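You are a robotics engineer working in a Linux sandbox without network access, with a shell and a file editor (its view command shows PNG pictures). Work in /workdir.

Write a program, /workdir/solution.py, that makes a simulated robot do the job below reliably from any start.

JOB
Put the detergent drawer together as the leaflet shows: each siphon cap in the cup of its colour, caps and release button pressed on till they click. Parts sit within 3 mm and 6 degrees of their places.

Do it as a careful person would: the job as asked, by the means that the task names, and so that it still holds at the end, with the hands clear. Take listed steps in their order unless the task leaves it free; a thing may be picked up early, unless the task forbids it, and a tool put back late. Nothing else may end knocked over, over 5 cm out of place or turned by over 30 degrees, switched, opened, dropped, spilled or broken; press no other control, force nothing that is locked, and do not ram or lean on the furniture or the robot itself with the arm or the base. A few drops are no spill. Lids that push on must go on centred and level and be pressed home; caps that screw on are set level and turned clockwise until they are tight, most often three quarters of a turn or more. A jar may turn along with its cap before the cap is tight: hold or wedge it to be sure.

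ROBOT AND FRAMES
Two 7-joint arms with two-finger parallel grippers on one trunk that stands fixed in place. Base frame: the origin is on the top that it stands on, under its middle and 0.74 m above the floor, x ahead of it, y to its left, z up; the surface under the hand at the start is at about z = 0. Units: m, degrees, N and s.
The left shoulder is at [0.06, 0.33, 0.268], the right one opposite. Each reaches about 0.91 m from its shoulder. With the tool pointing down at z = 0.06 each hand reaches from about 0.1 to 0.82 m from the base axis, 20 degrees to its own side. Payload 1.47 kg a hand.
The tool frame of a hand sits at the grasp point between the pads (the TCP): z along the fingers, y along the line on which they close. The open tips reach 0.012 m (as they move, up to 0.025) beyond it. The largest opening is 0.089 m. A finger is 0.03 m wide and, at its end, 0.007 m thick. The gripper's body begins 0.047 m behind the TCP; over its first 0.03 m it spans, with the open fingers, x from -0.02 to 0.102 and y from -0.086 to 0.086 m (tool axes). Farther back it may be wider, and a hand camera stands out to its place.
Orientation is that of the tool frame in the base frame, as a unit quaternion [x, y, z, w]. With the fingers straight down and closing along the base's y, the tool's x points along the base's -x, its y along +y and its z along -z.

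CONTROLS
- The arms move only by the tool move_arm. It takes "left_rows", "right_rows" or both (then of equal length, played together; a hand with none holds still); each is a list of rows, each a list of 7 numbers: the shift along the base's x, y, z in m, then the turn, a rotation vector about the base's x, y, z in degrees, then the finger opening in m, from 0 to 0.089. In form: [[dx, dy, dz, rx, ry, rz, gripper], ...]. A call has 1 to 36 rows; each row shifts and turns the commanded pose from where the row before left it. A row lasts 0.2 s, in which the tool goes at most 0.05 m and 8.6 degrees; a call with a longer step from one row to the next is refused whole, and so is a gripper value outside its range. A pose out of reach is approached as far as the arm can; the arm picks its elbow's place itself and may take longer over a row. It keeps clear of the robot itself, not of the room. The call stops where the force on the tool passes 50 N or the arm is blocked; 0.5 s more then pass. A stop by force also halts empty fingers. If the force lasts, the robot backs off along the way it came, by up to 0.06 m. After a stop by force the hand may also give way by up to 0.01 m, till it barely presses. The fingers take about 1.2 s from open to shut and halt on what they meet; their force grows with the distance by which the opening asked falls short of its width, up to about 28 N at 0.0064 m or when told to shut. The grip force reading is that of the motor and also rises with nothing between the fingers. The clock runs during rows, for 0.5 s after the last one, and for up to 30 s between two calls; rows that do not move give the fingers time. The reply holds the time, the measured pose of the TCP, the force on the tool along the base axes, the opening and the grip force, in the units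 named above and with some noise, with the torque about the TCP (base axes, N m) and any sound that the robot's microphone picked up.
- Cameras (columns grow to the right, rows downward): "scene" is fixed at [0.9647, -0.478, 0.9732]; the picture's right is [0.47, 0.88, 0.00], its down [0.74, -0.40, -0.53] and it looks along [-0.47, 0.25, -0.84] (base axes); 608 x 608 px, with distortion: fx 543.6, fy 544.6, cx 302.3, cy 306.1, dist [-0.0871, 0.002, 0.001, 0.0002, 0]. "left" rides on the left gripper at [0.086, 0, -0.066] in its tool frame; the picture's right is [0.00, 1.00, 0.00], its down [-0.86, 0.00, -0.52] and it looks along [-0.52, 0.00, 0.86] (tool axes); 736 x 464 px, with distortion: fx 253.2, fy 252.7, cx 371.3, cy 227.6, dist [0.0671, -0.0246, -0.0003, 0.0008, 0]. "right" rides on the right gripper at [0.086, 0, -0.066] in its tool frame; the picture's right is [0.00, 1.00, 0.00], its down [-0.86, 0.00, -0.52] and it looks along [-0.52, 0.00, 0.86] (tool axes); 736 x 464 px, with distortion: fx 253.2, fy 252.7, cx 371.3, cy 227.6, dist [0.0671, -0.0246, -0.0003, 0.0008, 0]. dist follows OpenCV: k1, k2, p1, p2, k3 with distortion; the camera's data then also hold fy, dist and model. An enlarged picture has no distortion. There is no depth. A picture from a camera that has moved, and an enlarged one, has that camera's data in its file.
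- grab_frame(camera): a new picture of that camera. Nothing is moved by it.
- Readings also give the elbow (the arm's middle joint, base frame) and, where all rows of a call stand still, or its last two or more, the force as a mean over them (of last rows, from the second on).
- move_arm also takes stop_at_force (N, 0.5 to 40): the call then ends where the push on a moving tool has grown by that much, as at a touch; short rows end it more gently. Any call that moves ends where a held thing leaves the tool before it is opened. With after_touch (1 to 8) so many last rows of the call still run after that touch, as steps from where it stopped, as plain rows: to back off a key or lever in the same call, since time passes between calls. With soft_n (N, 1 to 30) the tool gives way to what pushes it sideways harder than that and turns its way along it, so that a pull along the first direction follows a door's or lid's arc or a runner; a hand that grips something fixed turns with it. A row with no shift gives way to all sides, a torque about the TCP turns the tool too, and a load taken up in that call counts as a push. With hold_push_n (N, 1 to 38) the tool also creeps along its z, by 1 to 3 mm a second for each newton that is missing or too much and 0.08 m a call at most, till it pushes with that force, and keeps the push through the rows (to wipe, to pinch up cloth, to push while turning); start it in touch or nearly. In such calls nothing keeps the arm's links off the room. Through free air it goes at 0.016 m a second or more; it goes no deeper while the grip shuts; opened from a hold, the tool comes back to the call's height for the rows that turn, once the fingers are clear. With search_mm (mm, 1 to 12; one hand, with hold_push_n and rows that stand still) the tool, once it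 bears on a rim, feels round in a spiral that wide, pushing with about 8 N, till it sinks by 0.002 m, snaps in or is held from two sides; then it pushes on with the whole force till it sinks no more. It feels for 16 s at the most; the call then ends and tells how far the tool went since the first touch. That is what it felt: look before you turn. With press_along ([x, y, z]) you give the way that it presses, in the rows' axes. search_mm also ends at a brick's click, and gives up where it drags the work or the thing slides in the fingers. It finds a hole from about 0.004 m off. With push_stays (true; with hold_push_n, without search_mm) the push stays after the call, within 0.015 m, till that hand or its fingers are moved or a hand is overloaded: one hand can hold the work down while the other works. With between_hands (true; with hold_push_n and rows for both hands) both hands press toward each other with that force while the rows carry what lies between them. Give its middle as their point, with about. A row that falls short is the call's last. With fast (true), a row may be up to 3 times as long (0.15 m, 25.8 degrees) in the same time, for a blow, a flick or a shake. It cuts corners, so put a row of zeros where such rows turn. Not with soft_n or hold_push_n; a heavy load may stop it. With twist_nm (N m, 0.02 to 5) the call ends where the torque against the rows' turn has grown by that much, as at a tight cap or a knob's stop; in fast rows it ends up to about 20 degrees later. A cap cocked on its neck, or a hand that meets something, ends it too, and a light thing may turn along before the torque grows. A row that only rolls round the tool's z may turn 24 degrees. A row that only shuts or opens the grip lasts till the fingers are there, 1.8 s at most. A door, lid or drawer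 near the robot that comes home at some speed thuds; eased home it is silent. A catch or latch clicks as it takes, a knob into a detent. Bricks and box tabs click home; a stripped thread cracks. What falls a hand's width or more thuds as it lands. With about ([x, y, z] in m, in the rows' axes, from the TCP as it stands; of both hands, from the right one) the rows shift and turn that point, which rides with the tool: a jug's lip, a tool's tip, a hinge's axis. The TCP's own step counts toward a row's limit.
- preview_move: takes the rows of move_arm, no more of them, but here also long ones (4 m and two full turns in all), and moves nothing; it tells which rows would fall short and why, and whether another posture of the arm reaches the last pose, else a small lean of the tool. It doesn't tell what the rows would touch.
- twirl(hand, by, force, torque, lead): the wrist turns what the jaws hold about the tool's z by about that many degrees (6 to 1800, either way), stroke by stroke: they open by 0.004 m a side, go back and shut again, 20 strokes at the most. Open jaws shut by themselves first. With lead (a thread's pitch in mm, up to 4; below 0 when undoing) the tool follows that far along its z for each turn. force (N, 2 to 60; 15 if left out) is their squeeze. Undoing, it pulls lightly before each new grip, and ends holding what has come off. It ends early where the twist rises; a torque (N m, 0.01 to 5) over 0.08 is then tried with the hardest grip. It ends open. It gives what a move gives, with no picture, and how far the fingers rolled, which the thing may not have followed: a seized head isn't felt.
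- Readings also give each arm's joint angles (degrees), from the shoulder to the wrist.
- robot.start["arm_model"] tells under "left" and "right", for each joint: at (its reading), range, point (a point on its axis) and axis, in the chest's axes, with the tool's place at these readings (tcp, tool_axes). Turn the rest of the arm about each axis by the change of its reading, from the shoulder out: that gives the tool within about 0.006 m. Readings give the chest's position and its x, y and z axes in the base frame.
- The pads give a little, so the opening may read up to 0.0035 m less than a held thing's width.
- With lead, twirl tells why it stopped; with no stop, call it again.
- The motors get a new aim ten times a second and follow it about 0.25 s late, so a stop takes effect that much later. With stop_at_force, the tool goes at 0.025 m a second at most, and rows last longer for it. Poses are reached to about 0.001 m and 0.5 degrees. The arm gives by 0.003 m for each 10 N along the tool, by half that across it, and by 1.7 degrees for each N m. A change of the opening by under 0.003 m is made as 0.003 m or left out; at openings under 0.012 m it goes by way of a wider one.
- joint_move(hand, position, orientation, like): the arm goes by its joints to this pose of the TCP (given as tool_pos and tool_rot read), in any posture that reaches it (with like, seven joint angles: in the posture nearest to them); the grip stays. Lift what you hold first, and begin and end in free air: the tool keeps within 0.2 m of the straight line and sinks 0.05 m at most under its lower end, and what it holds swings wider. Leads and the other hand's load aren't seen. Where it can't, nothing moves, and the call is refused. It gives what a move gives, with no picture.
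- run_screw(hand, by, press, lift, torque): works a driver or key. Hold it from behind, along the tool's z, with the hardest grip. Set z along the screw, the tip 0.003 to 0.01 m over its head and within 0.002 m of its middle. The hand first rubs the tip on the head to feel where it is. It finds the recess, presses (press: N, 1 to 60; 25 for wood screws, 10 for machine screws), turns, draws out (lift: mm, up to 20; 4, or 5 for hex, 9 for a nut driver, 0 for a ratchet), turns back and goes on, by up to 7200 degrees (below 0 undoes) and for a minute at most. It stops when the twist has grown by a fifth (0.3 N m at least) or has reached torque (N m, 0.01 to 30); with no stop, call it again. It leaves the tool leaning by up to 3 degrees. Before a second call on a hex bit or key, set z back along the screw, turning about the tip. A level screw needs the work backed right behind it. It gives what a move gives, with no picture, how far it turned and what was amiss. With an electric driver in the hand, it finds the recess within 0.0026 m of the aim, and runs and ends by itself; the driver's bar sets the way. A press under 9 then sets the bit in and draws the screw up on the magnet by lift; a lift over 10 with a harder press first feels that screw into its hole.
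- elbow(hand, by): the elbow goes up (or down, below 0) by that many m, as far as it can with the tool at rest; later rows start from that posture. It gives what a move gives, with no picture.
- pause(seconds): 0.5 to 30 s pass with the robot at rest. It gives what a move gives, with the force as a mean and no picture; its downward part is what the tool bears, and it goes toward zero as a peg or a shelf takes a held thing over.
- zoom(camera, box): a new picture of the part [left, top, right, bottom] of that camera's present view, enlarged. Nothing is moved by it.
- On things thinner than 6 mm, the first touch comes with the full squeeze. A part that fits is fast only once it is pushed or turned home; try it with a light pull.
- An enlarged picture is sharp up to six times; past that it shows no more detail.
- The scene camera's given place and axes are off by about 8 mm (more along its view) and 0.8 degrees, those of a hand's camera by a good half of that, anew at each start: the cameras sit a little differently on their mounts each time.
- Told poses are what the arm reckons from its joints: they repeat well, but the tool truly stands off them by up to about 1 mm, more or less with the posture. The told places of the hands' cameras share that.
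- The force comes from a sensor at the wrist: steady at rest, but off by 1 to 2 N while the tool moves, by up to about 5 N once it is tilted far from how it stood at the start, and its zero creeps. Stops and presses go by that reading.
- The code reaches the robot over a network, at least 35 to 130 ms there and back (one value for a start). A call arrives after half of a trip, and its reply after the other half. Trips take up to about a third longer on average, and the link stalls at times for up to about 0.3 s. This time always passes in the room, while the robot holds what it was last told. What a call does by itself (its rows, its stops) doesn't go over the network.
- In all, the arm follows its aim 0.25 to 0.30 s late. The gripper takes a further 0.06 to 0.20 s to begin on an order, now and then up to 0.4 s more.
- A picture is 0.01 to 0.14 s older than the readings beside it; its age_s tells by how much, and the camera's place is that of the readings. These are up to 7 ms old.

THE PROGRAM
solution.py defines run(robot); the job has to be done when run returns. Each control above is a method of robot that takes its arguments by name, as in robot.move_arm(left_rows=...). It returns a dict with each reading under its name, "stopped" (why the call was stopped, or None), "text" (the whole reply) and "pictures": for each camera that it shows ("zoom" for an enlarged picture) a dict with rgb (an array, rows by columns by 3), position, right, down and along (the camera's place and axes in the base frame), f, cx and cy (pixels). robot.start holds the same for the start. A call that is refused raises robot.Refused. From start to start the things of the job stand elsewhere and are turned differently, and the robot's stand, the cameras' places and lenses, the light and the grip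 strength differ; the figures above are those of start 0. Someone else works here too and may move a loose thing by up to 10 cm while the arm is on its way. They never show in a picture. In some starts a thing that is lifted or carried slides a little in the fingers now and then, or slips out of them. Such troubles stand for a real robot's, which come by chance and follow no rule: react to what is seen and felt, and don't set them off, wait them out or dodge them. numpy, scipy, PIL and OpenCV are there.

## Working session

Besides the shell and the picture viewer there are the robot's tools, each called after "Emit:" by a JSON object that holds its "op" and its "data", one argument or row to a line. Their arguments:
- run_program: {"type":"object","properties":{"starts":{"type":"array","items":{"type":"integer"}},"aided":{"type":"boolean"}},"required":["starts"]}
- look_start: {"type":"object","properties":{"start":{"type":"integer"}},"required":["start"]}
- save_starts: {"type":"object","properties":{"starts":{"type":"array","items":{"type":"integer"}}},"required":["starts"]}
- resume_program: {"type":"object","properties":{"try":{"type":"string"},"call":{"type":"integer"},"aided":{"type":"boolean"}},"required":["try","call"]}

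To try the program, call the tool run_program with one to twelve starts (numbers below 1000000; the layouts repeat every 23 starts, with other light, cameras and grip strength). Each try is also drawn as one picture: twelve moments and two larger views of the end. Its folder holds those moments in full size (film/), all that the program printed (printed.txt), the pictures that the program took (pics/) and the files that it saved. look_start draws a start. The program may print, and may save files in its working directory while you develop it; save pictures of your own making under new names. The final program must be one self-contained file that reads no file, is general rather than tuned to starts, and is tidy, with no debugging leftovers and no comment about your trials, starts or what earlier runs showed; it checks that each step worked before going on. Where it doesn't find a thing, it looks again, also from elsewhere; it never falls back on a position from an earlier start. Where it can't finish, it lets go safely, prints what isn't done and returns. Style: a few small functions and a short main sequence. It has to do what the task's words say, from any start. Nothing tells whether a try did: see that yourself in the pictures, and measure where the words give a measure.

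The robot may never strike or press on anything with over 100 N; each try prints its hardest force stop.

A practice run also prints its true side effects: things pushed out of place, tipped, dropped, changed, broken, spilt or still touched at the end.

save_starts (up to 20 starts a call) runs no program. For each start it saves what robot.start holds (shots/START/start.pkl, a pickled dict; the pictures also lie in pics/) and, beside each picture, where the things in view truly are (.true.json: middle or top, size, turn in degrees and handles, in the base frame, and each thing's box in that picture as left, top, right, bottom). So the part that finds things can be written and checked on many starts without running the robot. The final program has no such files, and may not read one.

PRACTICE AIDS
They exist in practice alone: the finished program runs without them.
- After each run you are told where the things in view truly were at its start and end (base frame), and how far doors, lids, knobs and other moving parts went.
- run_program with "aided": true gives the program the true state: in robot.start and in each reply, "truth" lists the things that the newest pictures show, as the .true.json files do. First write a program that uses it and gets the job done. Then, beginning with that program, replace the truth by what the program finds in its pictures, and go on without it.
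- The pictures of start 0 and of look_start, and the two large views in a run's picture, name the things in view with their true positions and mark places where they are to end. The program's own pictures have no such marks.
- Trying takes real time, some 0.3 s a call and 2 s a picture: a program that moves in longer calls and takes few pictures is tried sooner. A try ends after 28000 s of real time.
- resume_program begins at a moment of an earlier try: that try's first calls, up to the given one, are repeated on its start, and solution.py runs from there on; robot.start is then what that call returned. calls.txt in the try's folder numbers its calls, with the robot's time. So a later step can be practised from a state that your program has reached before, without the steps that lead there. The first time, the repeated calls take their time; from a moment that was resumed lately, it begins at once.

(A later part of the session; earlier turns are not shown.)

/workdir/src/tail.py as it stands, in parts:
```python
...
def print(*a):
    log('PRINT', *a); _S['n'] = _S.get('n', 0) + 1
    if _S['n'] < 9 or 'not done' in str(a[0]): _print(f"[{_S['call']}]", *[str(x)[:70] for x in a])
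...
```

Emit:
{"op": "resume_program", "data": {
  "try": "058_start427",
  "call": 274
}}

```text
start 427: the program ran to its end; ended at 633 s after 42 calls; force stops 0; side effects: none; picture: runs/061_start427/film.png
truly, at the start (base frame, m): detergent drawer middle [0.382, -0.265, 0.023], turned -124.0 degrees; drawer divider middle [0.485, -0.437, 0.036], turned -15.0 degrees; liquid flap middle [0.474, -0.479, 0.035], turned 75.0 degrees; softener cup middle [0.158, -0.268, 0.016], turned -27.0 degrees; bleach cup middle [0.673, -0.513, 0.016], turned 165.0 degrees; cup cover middle [0.213, 0.034, 0.009], turned 135.0 degrees; drawer front middle [0.152, -0.118, 0.029], turned 16.0 degrees; blue siphon cap middle [0.31, -0.082, 0.008], turned 33.0 degrees; green siphon cap middle [0.582, -0.608, 0.008], turned -49.0 degrees; release button middle [0.358, -0.123, 0.009], turned -11.0 degrees; leaflet middle [0.503, -0.019, 0.133], turned -51.0 degrees; slotted block middle [0.48, -0.458, 0.01], turned -15.0 degrees
truly, at the end (base frame, m): detergent drawer middle [0.383, -0.265, 0.023], turned -124.0 degrees; drawer divider middle [0.381, -0.269, 0.032], turned 56.0 degrees; liquid flap middle [0.334, -0.285, 0.031], turned 56.0 degrees; softener cup middle [0.432, -0.245, 0.02], turned -124.0 degrees; bleach cup middle [0.392, -0.305, 0.02], turned -123.0 degrees; cup cover middle [0.213, 0.034, 0.009], turned 135.0 degrees; drawer front middle [0.152, -0.118, 0.029], turned 16.0 degrees; blue siphon cap middle [0.492, -0.201, 0.008], turned -122.0 degrees; green siphon cap middle [0.582, -0.608, 0.008], turned -49.0 degrees; release button middle [0.358, -0.123, 0.009], turned -11.0 degrees
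[32] blue cap: the fingers had no room to take it
[41] blue cap: it is out of reach
[42] blue cap: it is out of reach
[42] blue cap: it is out of reach
[42] blue cap: it is out of reach
[42] blue cap: it is out of reach
[42] blue cap: it is out of reach
[42] blue cap: it is out of reach
[42] not done the blue cap could not be fitted
clock 633.0 calls 42 pics 10 cpu 429 wall 1878
```

```bash
cd /workdir; cp sol_clean_059.py solution.py; mv tmp/resume.py tmp/resume_058.py; W=170 tmp/lg 061_start427 0 200 | grep -v " fit \|FACE\|joint_move" | cut -c1-170 | head -90
```

```text
[0 0 1125] FENCE
[0 0 1125] -> [422.8 -75.7 0.1] -51.14617178679301
[0 0 1125] RECOVER
[0 0 1125] FIT_PART blue cap
[0 0 1125] RUMMAGE blue cap [469.2 -178.5 18.]
[6 488 1162] UNEARTH [1, 2, 3] cpu9 blue cap q0.87 e297 c[467.1 -184. 7.7] yaw59.8 z[0.86, -0.5, -0.01]
[6 488 1162] PICK_UP
[6 488 1162] APPROACH
[6 488 1169] FETCH
[6 488 1169] PARK
[12 512 1216] CALIBRATE
[22 533 1272] mount [2.44, -3.34, -0.06] [-0.36, 0.04, 0.02] [379.7 -267.1 0.]
[22 533 1272] PICK_UP
[22 533 1272] APPROACH
[22 533 1284] PUSH
[23 548 1309] mv l n1 d[0. 0. 0.] o0.0 -> p [382.4 -263.8 192.] F [-0.6 0.1 0.3] w0.0 g23.0 
[26 555 1325] mv l n21 d[0.1 -0.2 -103.4] r[0.2 -0. -0.1] o0.0 saf=5 -> p [440.7 -156.8 31.8] F [-0.1 0.1 0.2] w0.0 g22.6 
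[27 558 1332] mv l n11 d[26.2 -15.5 -0.3] r[-0.1 -0. -0.1] o0.0 saf=4 -> p [467.6 -172.6 31.9] F [-0.1 0.2 0.2] w0.0 g22.6 
[28 560 1335] mv l n7 d[0. 0. 85.8] o0.0 -> p [467.7 -172.3 118.3] F [-0.3 0.1 0.1] w0.0 g22.5 
[29 562 1339] mv l n1 d[0. 0. 0.] o89.0 -> p [467.8 -172.3 118.1] F [-0.3 0.1 0.1] w88.8 g0.1 
[29 562 1339] RECOVER
[29 562 1339] PARK
[32 572 1365] PRINT blue cap: the fingers had no room to take it
[32 572 1365] RECOVER
[32 572 1365] RUMMAGE blue cap [467.1 -184. 18.]
[39 588 1410] UNEARTH [8, 9, 10] cpu10 blue cap q0.82 e289 c[491.3 -198.8 7.8] yaw58.9 z[0.85, -0.53, 0.02]
[39 588 1410] PICK_UP
[39 588 1410] APPROACH
[39 588 1421] FETCH
[39 588 1421] PARK
[41 614 1470] PICK_UP
[41 614 1470] APPROACH
[41 614 1477] RECOVER
[41 614 1477] PARK
[41 614 1477] PRINT blue cap: it is out of reach
[41 614 1477] RECOVER
[41 614 1477] PICK_UP
[41 614 1477] APPROACH
[41 614 1488] FETCH
[41 614 1488] PARK
[42 633 1520] PICK_UP
[42 633 1520] APPROACH
[42 633 1527] RECOVER
[42 633 1527] PARK
[42 633 1528] PRINT blue cap: it is out of reach
[42 633 1528] RECOVER
[42 633 1528] PICK_UP
[42 633 1528] APPROACH
[42 633 1541] FETCH
[42 633 1541] PARK
[42 633 1541] PICK_UP
[42 633 1541] APPROACH
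[42 633 1552] RECOVER
[42 633 1552] PARK
[42 633 1552] PRINT blue cap: it is out of reach
[42 633 1552] RECOVER
[42 633 1552] PICK_UP
[42 633 1552] APPROACH
[42 633 1564] FETCH
[42 633 1564] PARK
[42 633 1564] PICK_UP
[42 633 1564] APPROACH
[42 633 1572] RECOVER
[42 633 1572] PARK
[42 633 1572] PRINT blue cap: it is out of reach
[42 633 1572] RECOVER
[42 633 1572] PICK_UP
[42 633 1572] APPROACH
[42 633 1583] FETCH
[42 633 1583] PARK
[42 633 1584] PICK_UP
[42 633 1584] APPROACH
[42 633 1591] RECOVER
[42 633 1591] PARK
[42 633 1592] PRINT blue cap: it is out of reach
[42 633 1592] RECOVER
[42 633 1592] PICK_UP
[42 633 1592] APPROACH
[42 633 1602] FETCH
[42 633 1602] PARK
[42 633 1603] PICK_UP
[42 633 1603] APPROACH
[42 633 1610] RECOVER
[42 633 1610] PARK
[42 633 1611] PRINT blue cap: it is out of reach
[42 633 1611] RECOVER
[42 633 1611] PICK_UP
[42 633 1611] APPROACH
[42 633 1621] FETCH
[42 633 1621] PARK
```

```bash
cd /workdir; cmp solution.py sol_clean_059.py && cmp solution.py runs/059_start509/solution.py && echo "tested version in place"; grep -nE "open\(|pickle|truth|DEV|/workdir|import os" solution.py; awk 'length>120' solution.py; python3 -c "import solution; print(callable(solution.run))"; wc -l solution.py
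```

```text
tested version in place
True
2072 solution.py
```

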